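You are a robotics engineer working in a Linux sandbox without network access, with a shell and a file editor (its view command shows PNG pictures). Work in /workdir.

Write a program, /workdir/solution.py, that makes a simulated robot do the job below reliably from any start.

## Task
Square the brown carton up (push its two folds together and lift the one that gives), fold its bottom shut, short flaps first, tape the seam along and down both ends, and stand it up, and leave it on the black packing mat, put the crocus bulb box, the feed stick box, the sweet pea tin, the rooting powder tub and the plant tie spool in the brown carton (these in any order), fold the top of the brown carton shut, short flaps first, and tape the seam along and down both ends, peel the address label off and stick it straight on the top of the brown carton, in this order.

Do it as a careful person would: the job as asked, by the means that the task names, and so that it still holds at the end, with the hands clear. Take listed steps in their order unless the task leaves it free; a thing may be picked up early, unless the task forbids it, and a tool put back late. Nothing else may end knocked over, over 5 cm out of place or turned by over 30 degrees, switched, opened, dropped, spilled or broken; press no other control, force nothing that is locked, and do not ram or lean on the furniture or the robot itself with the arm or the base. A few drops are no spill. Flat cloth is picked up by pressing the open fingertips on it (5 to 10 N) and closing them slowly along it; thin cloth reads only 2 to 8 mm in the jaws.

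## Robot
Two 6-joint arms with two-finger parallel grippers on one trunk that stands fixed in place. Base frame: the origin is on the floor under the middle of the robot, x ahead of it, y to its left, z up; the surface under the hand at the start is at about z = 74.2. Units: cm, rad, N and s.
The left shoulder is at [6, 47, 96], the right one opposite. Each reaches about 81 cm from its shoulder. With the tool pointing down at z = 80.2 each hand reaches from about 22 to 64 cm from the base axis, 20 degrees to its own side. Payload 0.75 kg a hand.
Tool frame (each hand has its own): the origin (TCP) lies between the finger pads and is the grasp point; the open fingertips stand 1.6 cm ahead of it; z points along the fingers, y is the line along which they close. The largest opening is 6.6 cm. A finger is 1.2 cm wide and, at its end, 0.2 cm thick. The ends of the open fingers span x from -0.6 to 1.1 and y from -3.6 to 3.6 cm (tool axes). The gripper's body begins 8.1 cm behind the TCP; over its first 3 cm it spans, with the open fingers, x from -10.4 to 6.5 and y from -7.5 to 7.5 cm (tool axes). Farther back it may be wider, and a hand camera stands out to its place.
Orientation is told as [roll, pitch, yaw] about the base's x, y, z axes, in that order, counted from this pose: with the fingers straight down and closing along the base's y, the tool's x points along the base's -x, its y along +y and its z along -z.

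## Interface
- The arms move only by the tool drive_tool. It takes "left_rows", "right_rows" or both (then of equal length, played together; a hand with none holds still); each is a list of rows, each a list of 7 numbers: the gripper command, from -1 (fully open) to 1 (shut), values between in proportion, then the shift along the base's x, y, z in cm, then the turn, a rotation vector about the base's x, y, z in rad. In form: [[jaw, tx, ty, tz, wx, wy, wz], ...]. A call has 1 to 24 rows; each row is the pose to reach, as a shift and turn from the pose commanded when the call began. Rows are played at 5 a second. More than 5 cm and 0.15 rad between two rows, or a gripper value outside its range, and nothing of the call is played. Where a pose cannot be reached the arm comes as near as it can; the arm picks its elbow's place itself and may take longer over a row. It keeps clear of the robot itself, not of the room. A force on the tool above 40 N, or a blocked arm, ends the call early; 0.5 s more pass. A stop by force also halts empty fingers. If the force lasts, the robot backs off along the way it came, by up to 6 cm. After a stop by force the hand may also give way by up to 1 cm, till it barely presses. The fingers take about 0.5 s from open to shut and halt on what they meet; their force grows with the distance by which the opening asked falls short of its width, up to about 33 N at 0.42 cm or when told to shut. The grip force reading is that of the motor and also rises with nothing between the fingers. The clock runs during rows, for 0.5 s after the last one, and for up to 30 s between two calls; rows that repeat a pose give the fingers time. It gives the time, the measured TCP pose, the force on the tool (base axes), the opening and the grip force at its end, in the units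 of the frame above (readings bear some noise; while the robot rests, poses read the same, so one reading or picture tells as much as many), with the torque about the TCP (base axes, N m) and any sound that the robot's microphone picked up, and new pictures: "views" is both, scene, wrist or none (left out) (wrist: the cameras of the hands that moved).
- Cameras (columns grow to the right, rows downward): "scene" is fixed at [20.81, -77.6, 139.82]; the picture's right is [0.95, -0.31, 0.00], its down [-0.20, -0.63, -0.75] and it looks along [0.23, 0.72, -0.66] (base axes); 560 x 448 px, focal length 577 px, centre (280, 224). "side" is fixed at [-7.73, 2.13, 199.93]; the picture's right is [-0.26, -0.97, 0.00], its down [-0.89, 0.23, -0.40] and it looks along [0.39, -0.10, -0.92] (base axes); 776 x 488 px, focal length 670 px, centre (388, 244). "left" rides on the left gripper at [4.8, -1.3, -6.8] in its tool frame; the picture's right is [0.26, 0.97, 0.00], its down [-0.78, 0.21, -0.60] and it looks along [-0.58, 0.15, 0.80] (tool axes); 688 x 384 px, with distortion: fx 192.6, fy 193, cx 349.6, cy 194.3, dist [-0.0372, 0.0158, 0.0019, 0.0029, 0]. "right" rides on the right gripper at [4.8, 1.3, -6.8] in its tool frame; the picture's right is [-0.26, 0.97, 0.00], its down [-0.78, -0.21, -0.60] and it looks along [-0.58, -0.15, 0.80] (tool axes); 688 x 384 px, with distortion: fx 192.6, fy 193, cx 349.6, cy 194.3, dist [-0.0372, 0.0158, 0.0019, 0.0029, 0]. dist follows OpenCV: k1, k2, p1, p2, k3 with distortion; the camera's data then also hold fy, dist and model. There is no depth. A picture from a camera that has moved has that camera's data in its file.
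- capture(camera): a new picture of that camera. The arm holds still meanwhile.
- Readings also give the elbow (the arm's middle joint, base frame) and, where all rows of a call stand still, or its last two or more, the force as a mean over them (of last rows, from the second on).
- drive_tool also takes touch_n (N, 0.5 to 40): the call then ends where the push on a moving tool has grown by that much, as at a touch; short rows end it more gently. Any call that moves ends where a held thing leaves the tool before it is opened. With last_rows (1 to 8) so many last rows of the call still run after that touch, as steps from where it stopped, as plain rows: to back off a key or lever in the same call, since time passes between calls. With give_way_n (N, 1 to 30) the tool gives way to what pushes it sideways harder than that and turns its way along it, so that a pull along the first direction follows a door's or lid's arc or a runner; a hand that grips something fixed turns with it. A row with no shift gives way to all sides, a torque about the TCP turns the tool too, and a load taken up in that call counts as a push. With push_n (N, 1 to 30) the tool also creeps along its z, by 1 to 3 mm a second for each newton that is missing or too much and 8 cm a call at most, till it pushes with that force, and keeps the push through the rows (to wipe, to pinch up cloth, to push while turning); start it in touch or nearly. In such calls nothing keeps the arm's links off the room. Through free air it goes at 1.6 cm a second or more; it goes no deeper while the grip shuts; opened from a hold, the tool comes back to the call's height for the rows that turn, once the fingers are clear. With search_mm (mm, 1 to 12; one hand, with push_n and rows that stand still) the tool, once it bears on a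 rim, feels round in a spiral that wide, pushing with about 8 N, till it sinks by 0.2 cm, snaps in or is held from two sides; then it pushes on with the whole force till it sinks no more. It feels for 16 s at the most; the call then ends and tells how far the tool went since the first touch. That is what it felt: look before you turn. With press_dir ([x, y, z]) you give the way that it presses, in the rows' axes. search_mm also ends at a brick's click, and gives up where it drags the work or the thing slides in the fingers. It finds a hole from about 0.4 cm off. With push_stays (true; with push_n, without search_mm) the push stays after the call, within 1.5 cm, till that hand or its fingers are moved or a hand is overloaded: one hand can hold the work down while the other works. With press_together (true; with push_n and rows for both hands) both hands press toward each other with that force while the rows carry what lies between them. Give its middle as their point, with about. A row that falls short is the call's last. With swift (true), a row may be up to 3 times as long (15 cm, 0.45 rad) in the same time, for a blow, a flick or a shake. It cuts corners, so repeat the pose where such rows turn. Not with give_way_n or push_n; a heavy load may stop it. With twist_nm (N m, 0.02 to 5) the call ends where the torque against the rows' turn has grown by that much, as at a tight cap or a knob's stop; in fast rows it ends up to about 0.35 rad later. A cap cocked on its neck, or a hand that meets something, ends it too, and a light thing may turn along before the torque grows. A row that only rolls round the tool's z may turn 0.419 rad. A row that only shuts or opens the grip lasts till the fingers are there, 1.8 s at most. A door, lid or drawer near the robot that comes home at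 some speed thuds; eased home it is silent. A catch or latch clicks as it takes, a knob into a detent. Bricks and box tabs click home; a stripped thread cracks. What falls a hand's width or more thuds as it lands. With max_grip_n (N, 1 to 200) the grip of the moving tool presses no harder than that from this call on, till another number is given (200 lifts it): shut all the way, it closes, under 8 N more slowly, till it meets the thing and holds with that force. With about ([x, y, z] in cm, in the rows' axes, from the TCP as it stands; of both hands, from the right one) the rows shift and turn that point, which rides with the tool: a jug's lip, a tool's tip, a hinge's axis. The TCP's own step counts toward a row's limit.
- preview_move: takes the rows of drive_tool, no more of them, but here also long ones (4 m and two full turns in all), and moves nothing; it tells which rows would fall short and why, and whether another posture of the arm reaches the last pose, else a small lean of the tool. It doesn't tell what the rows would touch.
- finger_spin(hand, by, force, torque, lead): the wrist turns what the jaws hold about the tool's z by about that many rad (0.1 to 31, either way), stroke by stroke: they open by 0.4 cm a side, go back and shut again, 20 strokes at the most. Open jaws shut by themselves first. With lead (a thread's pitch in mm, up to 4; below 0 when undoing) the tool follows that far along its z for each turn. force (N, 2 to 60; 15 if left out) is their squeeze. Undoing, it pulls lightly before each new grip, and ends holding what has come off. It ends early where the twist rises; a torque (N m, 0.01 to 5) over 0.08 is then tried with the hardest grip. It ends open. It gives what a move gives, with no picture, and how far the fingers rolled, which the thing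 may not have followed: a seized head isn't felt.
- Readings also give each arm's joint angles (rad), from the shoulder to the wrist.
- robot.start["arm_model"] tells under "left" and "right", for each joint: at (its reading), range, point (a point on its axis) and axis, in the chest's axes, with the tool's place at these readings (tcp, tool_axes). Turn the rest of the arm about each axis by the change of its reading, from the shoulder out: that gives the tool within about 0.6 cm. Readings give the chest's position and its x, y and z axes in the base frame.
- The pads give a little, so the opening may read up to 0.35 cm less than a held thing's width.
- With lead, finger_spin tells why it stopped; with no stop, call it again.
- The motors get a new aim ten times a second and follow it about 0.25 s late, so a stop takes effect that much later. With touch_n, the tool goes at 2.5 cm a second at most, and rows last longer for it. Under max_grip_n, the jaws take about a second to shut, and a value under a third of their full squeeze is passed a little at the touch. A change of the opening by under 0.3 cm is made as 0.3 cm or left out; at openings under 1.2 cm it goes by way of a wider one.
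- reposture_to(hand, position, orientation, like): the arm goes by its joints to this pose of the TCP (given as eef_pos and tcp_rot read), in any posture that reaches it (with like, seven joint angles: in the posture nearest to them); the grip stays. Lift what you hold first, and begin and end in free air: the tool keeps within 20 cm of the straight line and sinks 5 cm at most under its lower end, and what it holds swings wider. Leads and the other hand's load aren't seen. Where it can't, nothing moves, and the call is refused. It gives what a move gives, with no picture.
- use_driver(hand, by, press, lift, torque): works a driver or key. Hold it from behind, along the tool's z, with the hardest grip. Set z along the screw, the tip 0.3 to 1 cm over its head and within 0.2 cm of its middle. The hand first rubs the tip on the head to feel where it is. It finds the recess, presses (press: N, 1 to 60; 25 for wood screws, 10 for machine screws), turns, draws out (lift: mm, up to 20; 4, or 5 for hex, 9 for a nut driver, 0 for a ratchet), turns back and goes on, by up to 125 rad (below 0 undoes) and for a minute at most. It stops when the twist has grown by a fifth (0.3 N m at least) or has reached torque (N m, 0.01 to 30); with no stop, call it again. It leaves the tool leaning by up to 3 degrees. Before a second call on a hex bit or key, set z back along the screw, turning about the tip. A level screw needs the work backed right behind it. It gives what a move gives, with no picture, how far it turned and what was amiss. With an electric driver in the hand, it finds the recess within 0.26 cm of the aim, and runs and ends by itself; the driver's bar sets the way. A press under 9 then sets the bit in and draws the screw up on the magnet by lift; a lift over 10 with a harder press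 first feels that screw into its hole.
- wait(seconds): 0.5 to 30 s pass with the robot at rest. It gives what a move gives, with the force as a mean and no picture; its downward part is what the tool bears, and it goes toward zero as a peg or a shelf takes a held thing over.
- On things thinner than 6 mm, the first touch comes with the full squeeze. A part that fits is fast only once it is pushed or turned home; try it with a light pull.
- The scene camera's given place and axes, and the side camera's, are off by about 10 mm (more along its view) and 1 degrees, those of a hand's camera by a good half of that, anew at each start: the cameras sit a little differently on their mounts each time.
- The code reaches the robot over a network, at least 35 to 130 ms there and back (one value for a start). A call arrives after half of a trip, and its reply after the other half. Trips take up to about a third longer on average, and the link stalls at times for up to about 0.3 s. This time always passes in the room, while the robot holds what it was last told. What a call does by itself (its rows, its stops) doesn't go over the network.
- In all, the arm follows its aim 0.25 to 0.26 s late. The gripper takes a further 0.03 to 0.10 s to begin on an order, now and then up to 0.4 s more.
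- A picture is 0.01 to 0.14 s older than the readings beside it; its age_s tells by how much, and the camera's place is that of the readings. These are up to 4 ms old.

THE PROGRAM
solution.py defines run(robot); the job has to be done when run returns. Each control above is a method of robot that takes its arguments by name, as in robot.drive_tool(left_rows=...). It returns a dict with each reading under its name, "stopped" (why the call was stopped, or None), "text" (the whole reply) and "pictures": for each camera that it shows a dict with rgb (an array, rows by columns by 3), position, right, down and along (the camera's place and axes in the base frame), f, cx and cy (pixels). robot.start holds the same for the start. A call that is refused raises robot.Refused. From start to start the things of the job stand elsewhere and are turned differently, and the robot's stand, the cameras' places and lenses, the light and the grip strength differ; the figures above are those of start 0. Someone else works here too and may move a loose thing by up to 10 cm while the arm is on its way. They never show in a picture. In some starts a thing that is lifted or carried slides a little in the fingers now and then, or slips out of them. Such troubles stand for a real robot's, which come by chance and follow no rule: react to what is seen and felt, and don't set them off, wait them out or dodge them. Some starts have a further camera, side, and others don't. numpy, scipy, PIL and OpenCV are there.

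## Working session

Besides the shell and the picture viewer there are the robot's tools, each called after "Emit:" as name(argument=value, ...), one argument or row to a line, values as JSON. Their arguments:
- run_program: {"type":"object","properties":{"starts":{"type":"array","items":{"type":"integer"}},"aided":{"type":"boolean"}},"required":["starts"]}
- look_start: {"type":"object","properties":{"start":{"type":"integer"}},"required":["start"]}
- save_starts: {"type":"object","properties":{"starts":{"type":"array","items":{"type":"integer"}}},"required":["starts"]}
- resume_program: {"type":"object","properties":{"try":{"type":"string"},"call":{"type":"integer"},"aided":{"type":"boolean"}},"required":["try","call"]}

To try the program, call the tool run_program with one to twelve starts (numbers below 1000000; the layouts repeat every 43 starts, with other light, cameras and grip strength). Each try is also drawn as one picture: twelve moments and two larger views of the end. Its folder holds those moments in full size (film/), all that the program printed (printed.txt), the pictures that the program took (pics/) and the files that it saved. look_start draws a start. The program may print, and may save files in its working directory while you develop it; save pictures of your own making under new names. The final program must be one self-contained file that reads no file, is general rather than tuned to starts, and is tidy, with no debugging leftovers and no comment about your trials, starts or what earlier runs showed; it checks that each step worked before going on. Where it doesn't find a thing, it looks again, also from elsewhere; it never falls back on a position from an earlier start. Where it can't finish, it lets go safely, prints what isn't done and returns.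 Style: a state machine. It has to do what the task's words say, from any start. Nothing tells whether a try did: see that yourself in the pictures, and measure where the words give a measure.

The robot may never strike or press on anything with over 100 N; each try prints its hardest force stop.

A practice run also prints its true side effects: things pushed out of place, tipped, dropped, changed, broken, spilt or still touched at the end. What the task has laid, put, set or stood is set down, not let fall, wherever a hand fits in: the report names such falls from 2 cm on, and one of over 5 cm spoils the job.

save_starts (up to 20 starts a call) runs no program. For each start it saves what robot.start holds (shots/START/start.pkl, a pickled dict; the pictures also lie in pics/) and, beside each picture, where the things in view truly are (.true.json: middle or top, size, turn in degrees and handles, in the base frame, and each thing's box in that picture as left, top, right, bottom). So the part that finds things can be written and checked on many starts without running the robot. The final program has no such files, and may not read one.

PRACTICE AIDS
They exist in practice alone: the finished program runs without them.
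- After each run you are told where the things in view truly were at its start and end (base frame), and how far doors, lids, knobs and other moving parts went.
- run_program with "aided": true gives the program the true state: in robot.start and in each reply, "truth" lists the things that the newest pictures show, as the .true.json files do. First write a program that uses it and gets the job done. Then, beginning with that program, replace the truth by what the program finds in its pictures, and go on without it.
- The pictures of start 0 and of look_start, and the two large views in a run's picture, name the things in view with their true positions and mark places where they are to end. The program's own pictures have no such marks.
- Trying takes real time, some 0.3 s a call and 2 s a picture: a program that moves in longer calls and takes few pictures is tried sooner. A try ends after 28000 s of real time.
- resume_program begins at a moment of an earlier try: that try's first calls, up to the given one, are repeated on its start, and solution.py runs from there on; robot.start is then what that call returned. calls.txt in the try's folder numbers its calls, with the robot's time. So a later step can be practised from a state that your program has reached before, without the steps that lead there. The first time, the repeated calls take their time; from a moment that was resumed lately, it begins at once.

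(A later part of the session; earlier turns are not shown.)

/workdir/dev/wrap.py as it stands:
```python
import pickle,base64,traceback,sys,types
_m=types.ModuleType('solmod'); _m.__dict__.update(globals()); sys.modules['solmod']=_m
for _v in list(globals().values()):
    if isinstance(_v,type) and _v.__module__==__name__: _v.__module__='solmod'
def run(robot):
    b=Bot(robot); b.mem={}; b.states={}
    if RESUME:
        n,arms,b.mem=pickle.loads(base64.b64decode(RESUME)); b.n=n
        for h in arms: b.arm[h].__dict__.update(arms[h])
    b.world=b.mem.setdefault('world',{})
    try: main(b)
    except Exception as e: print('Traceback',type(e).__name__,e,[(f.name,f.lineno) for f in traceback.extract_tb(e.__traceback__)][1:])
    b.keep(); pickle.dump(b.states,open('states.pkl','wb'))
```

```bash
cd /workdir && cat src/50_vision.py src/60_things.py
```

```text
# ---------------------------------------------------------------------------- vision

COLOURS = {
    'table': [(123, 137, 110), (150, 166, 135), (100, 112, 92), (72, 84, 66), (168, 174, 148)],
    'twine': [(78, 117, 69), (50, 76, 40), (94, 145, 85)],
    'dark': [(90, 94, 98), (60, 60, 62), (28, 28, 28), (138, 144, 152), (115, 114, 114), (70, 76, 90)],
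    'pale': [(238, 242, 240), (212, 226, 238), (192, 190, 180), (160, 158, 150), (222, 220, 208)],
    'card': [(239, 209, 162), (207, 179, 139), (243, 236, 190), (220, 208, 171), (175, 142, 105),
             (140, 112, 80), (105, 83, 60), (205, 165, 118), (72, 56, 40)],
    'tape': [(205, 146, 65), (229, 168, 88), (164, 112, 50), (238, 187, 108), (120, 80, 34)],
    'yellow': [(130, 115, 48), (179, 159, 62), (235, 222, 105), (235, 234, 152), (210, 195, 85)],
    'red': [(200, 78, 71), (235, 95, 84), (220, 114, 110), (229, 143, 142), (150, 60, 52)],
    'purple': [(143, 116, 185), (162, 126, 214), (99, 78, 133), (74, 56, 100), (197, 176, 226)],
    'blue': [(93, 134, 206), (59, 88, 141), (141, 174, 224), (50, 75, 118)],
}
LEVELS = 48


def colour_table():
    """For each of LEVELS^3 colours, how likely it is each of the named ones."""
    def lab(rgb):
        return cv2.cvtColor(np.float32(rgb)[None] / 255, cv2.COLOR_RGB2Lab)[0] * np.float32([0.5, 1, 1])
    steps = (np.arange(LEVELS) + 0.5) * 256 / LEVELS
    grid = lab(np.stack(np.meshgrid(steps, steps, steps, indexing='ij'), -1).reshape(-1, 3))
    distances = np.array([np.linalg.norm(grid[:, None] - lab(samples), axis=2).min(1) for samples in COLOURS.values()])
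    odds = np.exp((distances.min(0) - distances) / 1.5)
    return dict(zip(COLOURS, odds / odds.sum(0)))


LIKELY = colour_table()


def colour_cast(views):
    """Gains that give the table, the greenest large thing in one camera's views, its usual hue."""
    grid = np.stack(np.meshgrid(np.arange(28, 60.0), np.arange(-50, 45.0), [TABLE_Z]), -1).reshape(-1, 3)
    colours = np.vstack([view.sample(cv2.blur(view.rgb, (5, 5)), grid)[0] for view in views]) + 1.0
    colours = colours[(colours[:, 1] > 70) & (colours[:, 1] < 190)]
    if len(colours) < 50:
        return np.ones(3)
    green = np.log(colours) @ [-0.5, 1, -0.5]
    gains = COLOURS['table'][0] / np.median(colours[green > np.quantile(green, 0.6)], 0)
    return gains / gains[1]


def evidence(view, palette):
    """For each pixel how well it fits the palette {colour: -1 to 1}; colours not named count -1."""
    if view.colours is None:
        levels = np.minimum(cv2.GaussianBlur(view.rgb, (0, 0), 0.7) * (view.gains * LEVELS / 256), LEVELS - 1)
        view.colours = levels.astype(int) @ [LEVELS ** 2, LEVELS, 1]
    return sum(LIKELY[name] * palette.get(name, -1) for name in COLOURS)[view.colours]


class Silhouettes:
    """Sums one view's evidence over outlines, for many candidate poses at a time, in square cm."""

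    def __init__(self, view, palette, ignore=()):
        self.view = view
        rays = view.own_rays(np.stack(np.meshgrid(*map(np.arange, view.size[::-1])), -1))
        world = rays @ view.axes.T
        before_wall = world[..., 0] * (view.place[2] - TABLE_Z) < -world[..., 2] * (BACK_WALL - view.place[0])
        hidden = np.zeros(view.size, np.uint8)
        for corners in ignore:
            view.cover(hidden, corners)
        weight = rays[..., 2] ** 3 / view.matrix[0, 0] ** 2 * (view.open & before_wall & (hidden == 0))
        self.sums = [np.pad(np.cumsum(image, 1), ((0, 0), (1, 1))) for image in (weight * evidence(view, palette), weight)]

    def __call__(self, faces, rows_wanted, layers=1):
        """faces: candidates x faces x 4 corners x 3. Gives the evidence and, if asked, the area in view."""
        height, width = self.view.size
        corners = self.view.homogeneous(faces)
        top, bottom = 0, height
        if corners[..., 2].min() > 0.5:
            v = corners[..., 1] / corners[..., 2]
            top, bottom = int(np.clip(v.min(), 0, height)), int(np.clip(v.max() + 1, 0, height))
        stride = max(1, (bottom - top) // rows_wanted)
        rows = np.arange(top + stride // 2, bottom, stride)
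        lines = np.cross(corners, np.roll(corners, -1, 2))
        lines *= np.sign((lines[:, :, :1] * corners[:, :, 2:3]).sum(-1, keepdims=True))
        a, b, c = np.moveaxis(lines, (3, 2), (0, 1))[:, :, :, None]
        a = np.where(np.abs(a) < 1e-6, 1e-6, a)
        cuts = np.float32(-b / a) * np.float32(rows)[:, None] + np.float32(0.5 - c / a)
        starts = np.where(a > 0, cuts, 0).max(0).clip(0, width)
        ends = np.sort(np.where(a < 0, cuts, width).min(0).clip(starts, width))
        starts = np.sort(starts)
        starts[..., 1:] = np.maximum(starts[..., 1:], ends[..., :-1])
        limits = np.stack([ends, starts])
        index = limits.astype(int)
        share, index = limits - index, index + rows[:, None] * (width + 2)
        scale = stride * ((faces.mean((1, 2)) - self.view.place) ** 2).sum(1)
        totals = [(sums.take(index) * (1 - share) + sums.take(index + 1) * share).sum((2, 3)) for sums in self.sums[:layers]]
        return np.array([(total[0] - total[1]) * scale for total in totals])


BACK_WALL = 82.0


def fit(views, palettes, shapes, guess, spread, ignore=(), rounds=16):
    """Fit a model's outlines to the views by the cross-entropy method.

    shapes(candidates) gives the faces of each part of the model; palettes has the parts' colours.
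    Returns the best candidate, by how much each part then stands out (0 to 1), and its area in view.
    """
    parts = [[Silhouettes(view, palette, ignore) for view in views] for palette in palettes]
    guess, spread, rng = vec(*guess), vec(*spread), np.random.default_rng(0)
    count = 16 + 8 * len(guess)
    weights = np.log(count // 4 + 0.5) - np.log(np.arange(count // 4) + 1)
    weights /= weights.sum()
    mean, scatter = np.zeros(len(guess)), np.eye(len(guess))
    for turn in range(rounds):
        noise = rng.normal(size=(count * (3 if turn == 0 else 1) // 2, len(guess))) @ np.linalg.cholesky(scatter).T
        tries = mean + np.vstack([noise, -noise])
        scores = sum(judge(faces, 30 + 8 * turn)[0] for judges, faces in zip(parts, shapes(guess + tries * spread))
                     for judge in judges) - 0.15 * (tries ** 2).sum(1)
        steps = tries[np.argsort(-scores)[:len(weights)]] - mean
        mean, scatter = mean + weights @ steps, 0.3 * scatter + 0.7 * (steps.T * weights) @ steps
    best = guess + mean * spread
    contrasts, areas = [], []
    for judges, faces in zip(parts, shapes(best[None])):
        grown = np.concatenate([faces + 1.2 * azimuth(angle) for angle in range(0, 360, 60)], 1)
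        inner, outer = (sum(judge(outline, 200, 2)[:, 0] for judge in judges) for outline in (faces, grown))
        contrasts.append((inner[0] / (inner[1] + 1) - (outer[0] - inner[0]) / (outer[1] - inner[1] + 1)) / 2)
        areas.append(inner[1])
    return best, np.array(contrasts), np.array(areas)


def likely_places(views, palettes, heights, size, box, taken, count):
    """The free places in box (x0, x1, y0, y1) round which, seen from above, most of the colours show."""
    xs, ys = np.arange(box[0], box[1], 0.5), np.arange(box[2], box[3], 0.5)
    score = 0
    for palette, z in zip(palettes, heights):
        grid = np.stack(np.meshgrid(xs, ys, [z], indexing='ij'), -1).reshape(-1, 3)
        total, seen = np.zeros(len(grid)), np.full(len(grid), 0.5)
        for view in views:
            values, visible = view.sample(evidence(view, {max(palette, key=palette.get): 1}), grid)
            total[visible] += values + 1
            seen[visible] += 1
        for solid in taken:
            total[solid.distance(grid * [1, 1, 0] + (TABLE_Z + 0.6) * Z) < 0.5] = 0
        score = score + np.log(cv2.GaussianBlur((total / seen).reshape(len(xs), -1), (0, 0), size / 1.5) + 0.02)
    places = []
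    for _ in range(count):
        i, j = np.unravel_index(score.argmax(), score.shape)
        places.append(vec(xs[i], ys[j]))
        score[np.hypot(xs[:, None] - xs[i], ys - ys[j]) < size] = -np.inf
    return places


def block(x, y, z):
    """The six faces of a box with the given ranges."""
    ring = ((0, 0), (0, 1), (1, 1), (1, 0))
    return np.array([[(x[k], y[i], z[j]) for i, j in ring] for k in (0, 1)]
                    + [[(x[i], y[k], z[j]) for i, j in ring] for k in (0, 1)]
                    + [[(x[i], y[j], z[k]) for i, j in ring] for k in (0, 1)], float)


def drum(radius, z, sides=8):
    """Faces that cover an upright cylinder with the range z."""
    rim = np.array([azimuth(360 * k / sides) for k in range(sides)]) * radius * (1 + 1.6 / sides ** 2)
    half = sides // 2
    return np.array([rim[[k, k + 1, -k - 2, -k - 1]] + height * Z for k in range(half - 1) for height in z]
                    + [rim[[k, k + half, k + half, k]] + np.outer(np.repeat(z, 2), Z) for k in range(half)])


def posed(faces, poses):
    """Faces (one set, or one for each pose) turned and shifted by poses (x, y, yaw, ...)."""
    x, y, yaw = (poses[:, k, None, None] for k in range(3))
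    u, v, w = np.moveaxis(faces, -1, 0)
    return np.stack([x + cos(yaw) * u - sin(yaw) * v, y + sin(yaw) * u + cos(yaw) * v, w + 0 * x], -1)


# ---------------------------------------------------------------------------- the things

CARD = dict(card=1, tape=1, yellow=0)


class Thing:
    """A thing made of parts (palette, faces in its own axes), and the pose (x, y, yaw) it was last seen at."""

    slack = (8,)                        # degrees of doubt in its angles for each cm in its place

    def __init__(self, name, size, parts, period=180.0, middle=(0, 0), least=0.4):
        self.name, self.size, self.period, self.middle, self.least = name, vec(*size), period, vec(*middle, 0), least
        self.palettes, self.faces = zip(*parts)
        self.pose, self.base = None, TABLE_Z

    @property
    def axes(self):
        return about(Z, self.pose[2])

    @property
    def centre(self):
        return vec(*self.pose[:2], self.base + self.size[2] / 2) + self.axes @ self.middle

    def shapes(self, poses):
        return [posed(faces + self.base * Z, poses) for faces in self.faces]

    def solid(self):
        return Solid(self.centre, self.size, self.axes, round=not self.period)

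    def refine(self, views, guess, spread, **options):
        """The pose near the guess that fits best, and how well: above 1 if it is the thing."""
        pose, contrasts, areas = fit(views, self.palettes, self.shapes, guess, spread * vec(1, 1, *self.slack), **options)
        return pose, min(contrasts.min() / self.least, areas.max() / (0.4 * self.size[0] * self.size[1]))

    def track(self, views, guess=None, spread=1.0, **options):
        """Look for the thing near a guess, by default where it was; True if it is seen there."""
        pose, quality = self.refine(views, self.pose if guess is None else guess, spread, **options)
        if quality > 1:
            self.pose = pose
        return quality > 1

    def find(self, views, box, taken=()):
        """Look for the thing anywhere in the box (x0, x1, y0, y1), except on the taken solids."""
        heights = [self.base + faces[..., 2].max() for faces in self.faces]
        best = (None, 0.0)
        for place in likely_places(views, self.palettes, heights, min(self.size[:2]), box, taken, 3):
            for yaw in np.arange(0, self.period or 1, 60):
                trial = self.refine(views, (*(place - about(Z, yaw)[:2] @ self.middle), yaw), 2, rounds=8)
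                best = max(best, trial, key=lambda result: result[1])
            if best[1] > 1.3:
                break
        return best[1] > 0.5 and self.track(views, (*best[0][:2], wrap(best[0][2], self.period or 1)), 0.6)


def printed_box(name, colour, size):
    faces = block((-size[0] / 2, size[0] / 2), (-size[1] / 2, size[1] / 2), (0, size[2]))
    return Thing(name, size, [({colour: 1, 'pale': 0.3, 'dark': 0}, faces)])


def goods():
    """What goes into the carton, in the order of packing."""
    return [printed_box('feed stick box', 'yellow', (10, 4.5, 2.4)),
            printed_box('crocus bulb box', 'purple', (9, 5.5, 4)),
            printed_box('sweet pea tin', 'blue', (7.5, 5, 2.2)),
            Thing('rooting powder tub', (4.4, 4.4, 4), [(dict(red=1), drum(2.2, (3.2, 4)))], period=0),
            Thing('plant tie spool', (4.5, 4.5, 4), [(dict(card=1), drum(2.25, (3.7, 4))),
                                                     (dict(twine=1, card=0), drum(2.0, (0.3, 3.7)))], period=0, least=0.25)]


class TapeGun(Thing):
    """The gun as it lies on its side. Its origin is the roller and its handle points along -x."""

    HUB = vec(-10.3, 6.35, 0)

    def __init__(self):
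        red = np.concatenate([block((-29.2, -16.3), (2.55, 4.55), (1.5, 4.45)), drum(3.6, (5.3, 5.5), 12) + self.HUB])
        super().__init__('tape gun', (31, 5.6, 5.6), [(dict(red=1), red)], period=360, middle=(-14, 2), least=0.5)

    def solid(self):
        hub = vec(*self.pose[:2], self.centre[2]) + self.axes @ self.HUB
        return Solids([super().solid(), Solid(hub, (11.2, 11.2, 5.6), round=True)])


def packing_mat():
    mat = Thing('mat', (30, 44, 0.2), [(dict(dark=1, card=0.3), block((-15, 15), (-22, 22), (0, 0.2))[5:])], least=0.2)
    mat.slack = (0.5,)
    return mat


def address_label():
    faces = block((-5.7, 5.7), (-3.8, 3.8), (0, 7.5))[5:]
    return Thing('label', (11.4, 7.6, 7.5), [(dict(pale=1, dark=-0.6), faces)])


def flat_carton():
    """Its x runs from the bottom flaps to the top flaps; its two folds lie at the ends of y."""
    faces = np.concatenate([block((-12.55, 12.55), (-18.2, 18.2), (0.2, 1.1)), block((-5, 5), (-18.6, 18.6), (0.2, 1.1))])
    return Thing('carton', (25, 37, 1.3), [(CARD, faces)], least=0.6)


class Tube(Thing):
    """The carton on its front wall. Its pose is that wall's, and the angle at which the end walls rise."""

    slack = (3, 6)

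    def __init__(self):
        super().__init__('carton', (25, 30, 16), [(CARD, None)], least=0.55)

    def shapes(self, poses):
        rise = 15.35 * (np.outer(sin(poses[:, 3]), Z) - np.outer(cos(poses[:, 3]), Y))
        ring = np.stack([0 * rise + 11.2 * Y, 0 * rise - 11.2 * Y, rise - 11.2 * Y, rise + 11.2 * Y], 1) + (MAT_Z + 0.2) * Z
        ahead = np.roll(ring, 1, 1)
        return [posed(np.stack([ring - 12.55 * X, ring + 12.55 * X, ahead + 12.55 * X, ahead - 12.55 * X], 2), poses)]

    @property
    def back_wall(self):
        return vec(*self.pose[:2], MAT_Z + 0.2) + self.axes @ (15.35 * vec(0, -cos(self.pose[3]), sin(self.pose[3])))

    def solid(self):
        return Solid(at_height((self.back_wall[:2] + self.pose[:2]) / 2, 82), (25, 23 + 15 * abs(cos(self.pose[3])), 16), self.axes)


HALF_LENGTH, HALF_WIDTH, FLAP = 11.35, 7.85, 7.5
UPRIGHT_RIM, UPTURNED_RIM = 84.6, 91.8


class Carton(Thing):
    """The carton as it stands. Its pose also has its skew and how far its four upper flaps lean in.

    Its own axes are e along the seam, n across it, and z; the flaps are those at +e, -e, +n and -n.
    """

    slack = (3, 3, 8, 8, 10, 10)

    def __init__(self, rim, pose):
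        super().__init__('carton', (2 * HALF_LENGTH, 2 * HALF_WIDTH, rim - TABLE_Z), [(CARD, None)], least=0.5)
        self.rim, self.pose = rim, vec(*pose)

    @property
    def e(self):
        return azimuth(self.pose[2])

    @property
    def n(self):
        return azimuth(self.pose[2] + 90)

    @property
    def flaps(self):
        return self.pose[4:]

    def at(self, s=0.0, n=0.0, up=0.0):
        """A point told from the middle of the rim."""
        return vec(*self.pose[:2], self.rim + up) + s * self.e + n * self.n

    def shapes(self, poses):
        body = block((-HALF_LENGTH, HALF_LENGTH), (-HALF_WIDTH, HALF_WIDTH), (MAT_Z + 0.1, self.rim))
        faces = list(np.repeat(body[:4 if self.rim == UPTURNED_RIM else 5, None], len(poses), 1))
        for angle, out, far, half, up in zip(poses[:, 4:].T, (X, -X, Y, -Y), (11.25, 11.25, 7.75, 7.75),
                                             (7.15, 7.15, 10.65, 10.65), (0, 0, 0.35, 0.35)):
            ends = out * far + (self.rim + up) * Z + np.outer([1, -1, -1, 1], np.cross(Z, out)) * half
            faces.append(ends + (np.outer(cos(angle), Z) - np.outer(sin(angle), out))[:, None] * vec(0, 0, FLAP, FLAP)[:, None])
        faces = np.stack(faces, 1)
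        faces[..., 0] += faces[..., 1] * sin(poses[:, 3, None, None])
        return [posed(faces, poses)]

    def solid(self):
        points = (self.shapes(self.pose[None])[0].reshape(-1, 3) - self.at()) @ self.axes
        low, high = points.min(0), points.max(0)
        return Solid(self.at() + self.axes @ (low + high) / 2, high - low, self.axes)
```

```bash
cd /workdir && cat src/70_job.py dev2/wrap.py mk; cat dev2/x1.py
```

```text
# ---------------------------------------------------------------------------- the job

SURVEY = [(34, 16, 100, 0, 0, 0), (25, 11, 106, -15, -20, 55), (24, 15, 94, -35, 15, 55), (33, 38, 98, -35, 25, 50),
          (30, 30, 104, 0, -15, 0), (32, 35, 108, 20, -25, -60), (34, 17, 93, 35, 20, -55), (28, 42, 102, 0, 0, -25)]
CLOSING_YAW = -45.0                     # of the seam, for which both hands reach all flaps


def survey_goal(arm, x, y, z, roll, pitch, yaw):
    """A pose of the left hand, or its mirror image for the right one."""
    s = -SIGN[arm.side]
    return Goal(vec(x, s * (y + 3) - 3, z), about(Z, s * yaw) @ about(X, s * roll) @ about(Y, pitch) @ DOWN, point=ZERO)


def furniture(mat):
    """What stands fixed round a mat that has its middle there."""
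    return dict(table=Solid((60, 0, TABLE_Z - 10), (200, 300, 20.2)), stand=STAND, pole=Solid((-8, 0, 120), (10, 10, 90)),
                planter=Solid(mat + vec(18.5, 48, 50), (24, 24, 50), round=True),
                leaflet=Solid(mat + vec(36.5, 19, 10.5), (10, 43, 31), about(Y, 30)))


class Job:
    """The state machine. Each state is a method that returns the name of the next one."""

    def __init__(self, link):
        self.robot = Robot(link)
        self.eyes = Eyes(self.robot)
        self.left, self.right = self.robot.arms
        self.mat, self.gun, self.label, self.carton = packing_mat(), TapeGun(), address_label(), flat_carton()
        self.goods = goods()

    # ------------------------------------------------------------------------ looking

    def note(self, thing):
        self.robot.room[thing.name] = thing.solid()

    def viewpoint(self, arm, target, turn=0.0, distance=34.0):
        """A goal from which the hand's camera sees the target from that arm's side."""
        sight = -unit(azimuth(-SIGN[arm.side] * (105 + turn)) + Z)
        return Goal(target - distance * sight, frame(sight, -X) @ about(Y, 15), point=self.eyes.mounts[arm.side][0])

    def look_at(self, target, turn=0.0, arms=None):
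        arms = arms or self.robot.arms
        self.robot.travel({arm: self.viewpoint(arm, target, turn) for arm in arms})
        return self.eyes.look(*self.eyes.mounts)

    def search(self, thing, views):
        """Look for a thing all over the bench."""
        x, y = self.mat.pose[:2]
        taken = [self.robot.room[name] for name in ('carton', 'tape gun', 'feeder') if name != thing.name]
        return thing.find(views, (22, x + 24, y - 42, y + 60), taken)

    def locate(self, thing, arms=None):
        """Look at a thing, again and from elsewhere till it is seen."""
        for turn in (0, 25, -20):
            views = self.look_at(at_height(thing.centre, 82), turn, arms)
            if thing.track(views) or thing.track(views, spread=3) or self.search(thing, views):
                self.note(thing)
                return views
        raise Failed('the %s is not to be seen' % thing.name)

    def park(self, *arms):
        self.robot.travel({arm: survey_goal(arm, *SURVEY[-1]) for arm in arms})

    # ------------------------------------------------------------------------ states

    def survey(self):
        """Look round, work out the true geometry of arms and cameras, and find all things."""
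        robot, views = self.robot, []
        robot.room = dict(bench=Solid((60, 0, TABLE_Z), (200, 300, 20)), hanging=Solid((60, 36, 124), (30, 46, 52)),
                          back=Solid((80, 0, 85), (46, 90, 40)), pole=Solid((-8, 0, 120), (10, 10, 90)))
        for arm in robot.arms:
            robot.reposture(arm, arm.p + Z, DOWN, 1)
        for pose in SURVEY:
            robot.travel({arm: survey_goal(arm, *pose) for arm in robot.arms})
            views += self.eyes.look(*SIGN)
        views += self.eyes.look(*(name for name in self.eyes.mounts if name not in SIGN))
        if min(map(self.eyes.calibrate(views).get, SIGN)) < 200:
            raise Failed('the cameras do not agree')
        views = views[:4] + views[8:10] + views[12:14] + views[16:]
        if not (self.carton.find(views, (22, 62, -45, 20))
                and self.mat.track(views, (*self.carton.pose[:2], 0), 5, rounds=20)):
            raise Failed('the carton is not to be seen on its mat')
        x, y = self.mat.pose[:2]
        if not (self.gun.find(views, (22, 72, y - 42, y - 10)) and self.label.find(views, (x + 12, x + 34, y - 26, y - 4))):
            raise Failed('the tape gun or the label is not to be seen')
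        robot.room = furniture(vec(x, y, TABLE_Z))
        robot.room['feeder'] = Solid(self.label.centre + self.label.axes @ vec(1.9, 0, 0), (15.6, 13, 8), self.label.axes)
        self.note(self.carton)
        self.note(self.gun)
        for thing in self.goods:
            if not self.search(thing, views):
                raise Failed('the %s is not to be seen' % thing.name)
            self.note(thing)
        self.spot = vec(max(37.5, x - 3.5), np.clip(-10, y - 8, y + 7), 0)
        return 'square_up'

    def square_up(self):
        """Push the folds together and lift the right one; then bend the tube over till it stays square."""
        robot, left, right = self.robot, self.left, self.right
        self.locate(self.carton)
        start, end = self.carton.pose, vec(max(39, self.mat.pose[0] - 2.5), self.mat.pose[1], 0)
        lean = 20

        def at_fold(arm, pose, force=0.0, out=0.0, up=0.0):
            side = azimuth(pose[2] - 90 * SIGN[arm.side])
            place = vec(*pose[:2], MAT_Z + up) + (18.55 + out) * side
            if arm is left:
                return place + 0.45 * Z, leaning(side, lean, -side), -force * side
            return place + 0.87 * Z, leaning(side, 14, -azimuth(pose[2])), -force * side

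        robot.travel({left: Goal(*at_fold(left, start, 0, 1.2, 4)[:2], 5.3, vec(0.6, 0, 1.6)),
                      right: Goal(*at_fold(right, start, 0, 1.2, 4)[:2], FULL_WIDTH, vec(0, -3.3, 1.6))})
        robot.move_both(lambda arm: [at_fold(arm, start, 0, 1.2, 1)], step=1.5)
        robot.move_both(lambda arm: [at_fold(arm, start, 0, 1.2, 0.1)], step=0.5)
        robot.settle(left, right)
        robot.move_both(lambda arm: [at_fold(arm, start), at_fold(arm, start, 5)], touching=True, step=0.4)
        dbg('touch')
        robot.move_both(lambda arm: [at_fold(arm, start + (end - start) * share, 5) for share in np.linspace(0, 1, 12)],
                        touching=True)
        dbg('slid')
        robot.move_both(lambda arm: [at_fold(arm, end, 8)], touching=True)
        for force in range(10, 31, 2):
            robot.move_both(lambda arm: [at_fold(arm, end, force, 0, 2.5 * (arm is right))], touching=True, step=0.5)
            dbg('f%d' % force)
            if right.at[2] > MAT_Z + 2.2:
                break
        first = at_height(left.at, MAT_Z + 0.35)
        pinned = first - Y * np.clip(first[1] + 9, 0, 9)

        def pin(angle):
            return first + (pinned - first) * np.clip((cos(25) - cos(angle)) / (cos(25) - cos(70)), 0, 1)

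        def corner(angle, down=0.0):
            return pin(angle) + vec(0, -22 - 15 * cos(angle), 15 * sin(angle) - down)

        robot.move_both(lambda arm: [(first - 0.1 * Z, None, -4 * Y) if arm is left else (corner(25), None, 4 * Y)],
                        touching=True, step=0.6)
        dbg('25')
        robot.move_both(lambda arm: [(pin(angle), None, -1.5 * Y) if arm is left else (corner(angle), None, 1.5 * Y)
                                     for angle in range(28, 71, 3)], touching=True)
        dbg('70')
        robot.play({left: left.line(*[(None, leaning(Y, angle, -Y)) for angle in np.linspace(lean, 38, 8)]),
                    right: right.line(*[(corner(70 + 22 * share, 0.3 * share), leaning(-Y, 14 - 8 * share, -X), ZERO)
                                        for share in np.linspace(0, 1, 9)[1:]], (corner(92, 1.3),), step=2)})
        dbg('92')
        robot.move(left, (pinned + 2 * Y + 3 * Z, None, ZERO), (pinned + 12 * (Y + Z),))
        robot.move(right, *[(corner(*step),) for step in ((100, 1.3), (110, 1.1), (120, 0.9), (132, 0.8))], step=1, touching=True)
        dbg('132')
        robot.wait(6)
        robot.move(right, *[(corner(*step),) for step in ((120, 0.2), (110, 0), (100, -0.3))],
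                   (corner(90, -3) - Y,), (corner(90, -8) - 12 * Y,), step=2)
        self.carton = Tube()
        self.carton.pose = vec(*(pinned - 11.2 * Y)[:2], 0, 90)
        self.note(self.carton)
        self.locate(self.carton)
        return 'stand_on_top'

    def stand_on_top(self):
        """Take the tube by a bottom flap and stand it on its top flaps."""
        robot, right, tube = self.robot, self.right, self.carton
        along, across = tube.axes.T[:2]
        grip, tool = tube.back_wall - 5.4 * along, frame(along, -across)
        robot.travel({self.left: survey_goal(self.left, *SURVEY[-1]),
                      right: Goal(grip - 10.5 * along + 2.2 * Z, tool, 6, ZERO)})
        robot.move(right, (grip - 4 * along + 2 * Z,), (grip - 2 * along,), (grip,), step=2)
        robot.settle(right)
        robot.set_opening(right, 0, rows=2)
        dbg('gripped')
        self.carton = carton = Carton(UPTURNED_RIM, (*self.spot[:2], CLOSING_YAW, 90 - tube.pose[3], 0, 0, 0, 0))
        end = carton.at(-7.7 * sin(carton.pose[3]), -7.7, 0.35)
        robot.move(right, (grip + 7 * Z,), (at_height(grip, 102) + 2 * Y, about(across, 35) @ tool),
                   (at_height(end, 102), frame(-Z, -carton.e)), (end + 2 * Z,), step=2.5)
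        robot.move(right, (end + 0.7 * Z,), step=1)
        robot.move(right, (end - 0.1 * Z,), step=0.5, touching=True)
        dbg('down')
        robot.set_opening(right, 3.3, rows=2)
        robot.shift(right, 11 * Z)
        self.note(carton)
        self.locate(carton)
        return 'done'


def run(robot):
    job, state = Job(robot), 'survey'
    while state != 'done':
        state = getattr(job, state)()

# ======== development wrapper
import pickle,base64,traceback,sys,types,zlib,time
np.set_printoptions(suppress=True,linewidth=220,precision=1)
_m=types.ModuleType('solmod'); sys.modules['solmod']=_m
class Link:
    def __init__(s,r,n=0):
        s.r=r; s.n=n; s.start=dict(r.start); s.Refused=r.Refused; s.truth=r.start.get('truth') or []; s.clock=r.start['clock']; s.last=r.start; s.known={}
        if not SIDE and 'pictures' in s.start: s.start['pictures']={k:v for k,v in s.start['pictures'].items() if k!='side'}
    def __getattr__(s,name):
        if name.startswith('__'): raise AttributeError(name)
        def f(**kw):
            rep=getattr(s.r,name)(**kw); s.n+=1; s.clock=rep.get('clock',s.clock)
            if 'left_eef_pos' in rep: s.last=rep
            s.truth=rep.get('truth') or s.truth
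            if rep.get('stopped'): print('  #%d STOP'%s.n,str(rep['stopped'])[:110])
            for k in rep:
                if 'out of reach' in k: print('  #%d REACH'%s.n,k[:5],str(rep[k])[:150])
            if rep.get('heard') and 'rip' not in str(rep['heard']): print('  #%d heard'%s.n,str(rep['heard'])[:80])
            return rep
        return f
    def __reduce__(s): return (int,())
def T(name):
    for t in LINK.truth:
        if t['name']==name: return t
def carton_truth():
    o=[]
    for t in LINK.truth:
        n=t['name']
        if n=='brown carton': o.append('_%s y%.0f t%.0f'%(vec(*t['centre']),t['yaw'],t['tilt']))
        elif 'now' in t and (not FLAPS or 'wall' in n or FLAPS in n): o.append('%s%d'%(''.join(w[0] for w in n.split()[2:]),t['now']))
    return ' '.join(sorted(o))
def dbg(tag='',*cams):
    for c in cams: LINK.capture(camera=c)
    if QUIET: return
    print('#%d'%LINK.n,tag,*['%s%s F%s w%.1f'%(a.side[0],a.at-a.wanted,np.round(LINK.last[a.side+'_contact_force']).astype(int),a.width) for a in JOB.robot.arms if a.side[0] in ARMS],carton_truth())
def overlay(views,shapes,name):
    ims=[]
    for v in views:
        im=v.rgb[:,:,::-1].copy(); im[~v.open]=im[~v.open]*0.7+np.array([60,0,0]); pts=[]
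        for faces in shapes:
            for P in faces[0]:
                for a,b in zip(P,np.roll(P,1,0)):
                    L=a+(b-a)*np.linspace(0,1,8)[:,None]; L=L[v.homogeneous(L)[:,2]>1]
                    if len(L)>1:
                        uv=v.pixels(L); uv=uv[np.abs(uv).max(1)<3000]; pts.append(uv)
                        if len(uv)>1: cv2.polylines(im,[(uv*16).astype(np.int32)],False,(0,0,255),1,cv2.LINE_AA,4)
        c=np.median(np.vstack(pts),0) if pts else np.array([300,200]); x=int(np.clip(c[0]-190,0,im.shape[1]-380)); y=int(np.clip(c[1]-170,0,im.shape[0]-340))
        ims.append(im[y:y+340,x:x+380])
    cv2.imwrite(name,np.hstack(ims))
_track=Thing.track
def track(s,views,guess=None,spread=1.0,**k):
    g=vec(*(s.pose if guess is None else guess)); _r=s.refine; Q=[]
    def refine(*a,**kw): Q.append(_r(*a,**kw)); return Q[-1]
    s.refine=refine
    try: ok=_track(s,views,guess,spread,**k)
    finally: del s.refine
    if STATE!='survey':
        p,q=Q[-1]; print('#%d see %s'%(LINK.n,s.name),p,'q%.1f'%q,'moved %.1f'%norm((p-g)[:2]),carton_truth() if s.name=='carton' else T(s.name) and (T(s.name)['centre'],T(s.name).get('yaw'),T(s.name).get('tilt')))
        overlay(views,s.shapes(p[None]),'fit%03d_%s.png'%(LINK.n,s.name.split()[0]))
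        if DUMP:
            for v in views: v.colours=None
            pickle.dump((views,s,g,p,LINK.truth),open('fit%03d.pkl'%LINK.n,'wb'))
    return ok
Thing.track=track
_m.__dict__.update(globals())
for _v in list(globals().values()):
    if isinstance(_v,type) and _v.__module__==__name__: _v.__module__='solmod'
def key_of(rep): return tuple(np.round([rep['clock'],*rep['left_eef_pos'],*rep['right_eef_pos']],1))
def run(robot):
    global LINK,JOB,STATE
    states={}; LINK=Link(robot); STATE='survey'; t0=time.time()
    if robot.start['clock']>0.5:
        key=min(RESUME,key=lambda k:abs(k[0]-robot.start['clock']))
        LINK.n,STATE,JOB=pickle.loads(zlib.decompress(base64.b64decode(RESUME[key]))); JOB.robot.link=LINK; STATE=FIRST or STATE
    else: JOB=Job(LINK)
    try:
        while True:
            states[LINK.n]=(STATE,(LINK.clock,),base64.b64encode(zlib.compress(pickle.dumps((LINK.n,STATE,JOB)))).decode())
            if STATE=='done' or (STATE==STOP and len(states)>1): break
            print('== #%d t%.0f'%(LINK.n,LINK.clock),STATE)
            STATE=globals()[STATE](JOB) if STATE.startswith('x_') else JOB.step(STATE) if hasattr(JOB,'step') else getattr(JOB,STATE)()
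    except Exception as e: print('Traceback',type(e).__name__,e,[(f.name,f.lineno) for f in traceback.extract_tb(e.__traceback__)][1:])
    print('end #%d t%.0f real %.0f'%(LINK.n,LINK.clock,time.time()-t0)); pickle.dump(states,open('states.pkl','wb'))
#!/usr/bin/env python3
# mk [-r RUN[,RUN] STATE[:k]|CALL] [NAME=value ...] [files...]
import sys,pickle,os,py_compile,glob
os.chdir('/workdir'); a=sys.argv[1:]; res={}
if a and a[0]=='-r':
    for run in sorted(r for p in a[1].split(',') for r in glob.glob('runs/%s*'%p)):
        if not os.path.exists(run+'/states.pkl'): continue
        S=pickle.load(open(run+'/states.pkl','rb')); name,_,k=a[2].partition(':')
        hits=[n for n,v in S.items() if v[0]==name or str(n)==name]
        if len(hits)>int(k or 0): n=hits[int(k or 0)]; res[S[n][1]]=S[n][2]; print(run[5:],n,end='; ')
    a=a[3:]
opt=dict(STOP=None,FIRST=None,SIDE=False,QUIET=False,DUMP=False,ARMS='lr',FLAPS='')
for x in a:
    if '=' in x: k,v=x.split('=',1); opt[k]=int(v) if v.isdigit() else v
src=''.join(open(f).read() for f in sorted(glob.glob('src/*.py'))+[x for x in a if '=' not in x])
src+='\n'+''.join('%s=%r\n'%kv for kv in opt.items())+'RESUME=%r\n'%res+open('dev2/wrap.py').read()
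open('solution.py','w').write(src); py_compile.compile('solution.py',doraise=True)
def feel(robot,arm,way,most):
    for _ in range(int(most/0.25)):
        robot.shift(arm,way*0.25,touching=True)
        if (arm.wanted-arm.at)@way>0.25: return arm.at
def wall():
    for n,f in (('left',1),('right',1),('back',-1)):
        t=T('brown carton %s wall'%n)
        if t: return t['now'] if f>0 else round(180-t['now'],1)
def x_pop(self):
    robot,left,right=self.robot,self.left,self.right
    self.locate(self.carton); pose=self.carton.pose.copy(); z0={left:0,right:0}
    def at_fold(arm,force=0.0,out=0.0,up=0.0):
        side=azimuth(pose[2]-90*SIGN[arm.side]); place=vec(*pose[:2],MAT_Z+up+z0[arm])+(18.55+out)*side
        if arm is left: return place+1.2*sin(lean)*Z,leaning(side,lean,-side),-force*side-(force>0)*2*Z
        return place+h*Z,leaning(side,rl,-azimuth(pose[2])),-force*side
    first=True
    for lean,h,rl,shut in ((18,.87,14,0),(18,.55,14,0),(18,.3,14,0),(14,.87,8,0),(14,.55,14,0),(18,.3,8,1),(18,1.0,14,0)):
        robot.travel({left:Goal(*at_fold(left,0,1.2,2.5)[:2],5.3,vec(0.6,0,1.6)),right:Goal(*at_fold(right,0,1.2,2.5)[:2],0 if shut else 6.6,vec(0,0.45 if shut else -3.3,1.6))},skip=['carton'])
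        robot.move_both(lambda arm:[at_fold(arm,0,1.2,0.6 if arm is left else 0.6-h)],step=1); robot.settle(left,right)
        if first:
            z0[left]=feel(robot,left,-Z,2)[2]-MAT_Z-1.2*sin(lean); z0[right]=feel(robot,right,-Z,2)[2]-MAT_Z-0.05; print('z0 %.2f %.2f'%(z0[left],z0[right])); first=False
        robot.move_both(lambda arm:[at_fold(arm,0,1.2,0.3)],step=1); robot.move_both(lambda arm:[at_fold(arm,0,1.0,0.1*(arm is left))],step=1); robot.settle(left,right,within=0.08)
        robot.move_both(lambda arm:[at_fold(arm),at_fold(arm,4)],touching=True,step=0.3)
        o=['%.2f %.2f'%(left.at[2]-MAT_Z-z0[left],right.at[2]-MAT_Z-z0[right])]; gap=lambda:norm(left.at-right.at); o.append('gap %.2f'%gap())
        robot.move_both(lambda arm:[at_fold(arm,7)],touching=True)
        for f in range(8,27,2):
            ok=robot.move_both(lambda arm:[at_fold(arm,f,0,3.0*(arm is right))],touching=True,step=0.6)
            if wall()>5 or not ok or gap()<35: break
        print((lean,h,rl,shut),*o,'f',f,'wall',wall(),'gap %.2f'%gap(),'push %.0f %.0f'%(left.push,right.push),'h %.1f'%(right.at[2]-MAT_Z))
        robot.move_both(lambda arm:[at_fold(arm,5,0,0),at_fold(arm,0,0,0),at_fold(arm,0,1.2,0.3),at_fold(arm,0,1.2,2)],step=1)
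    return 'done'
```

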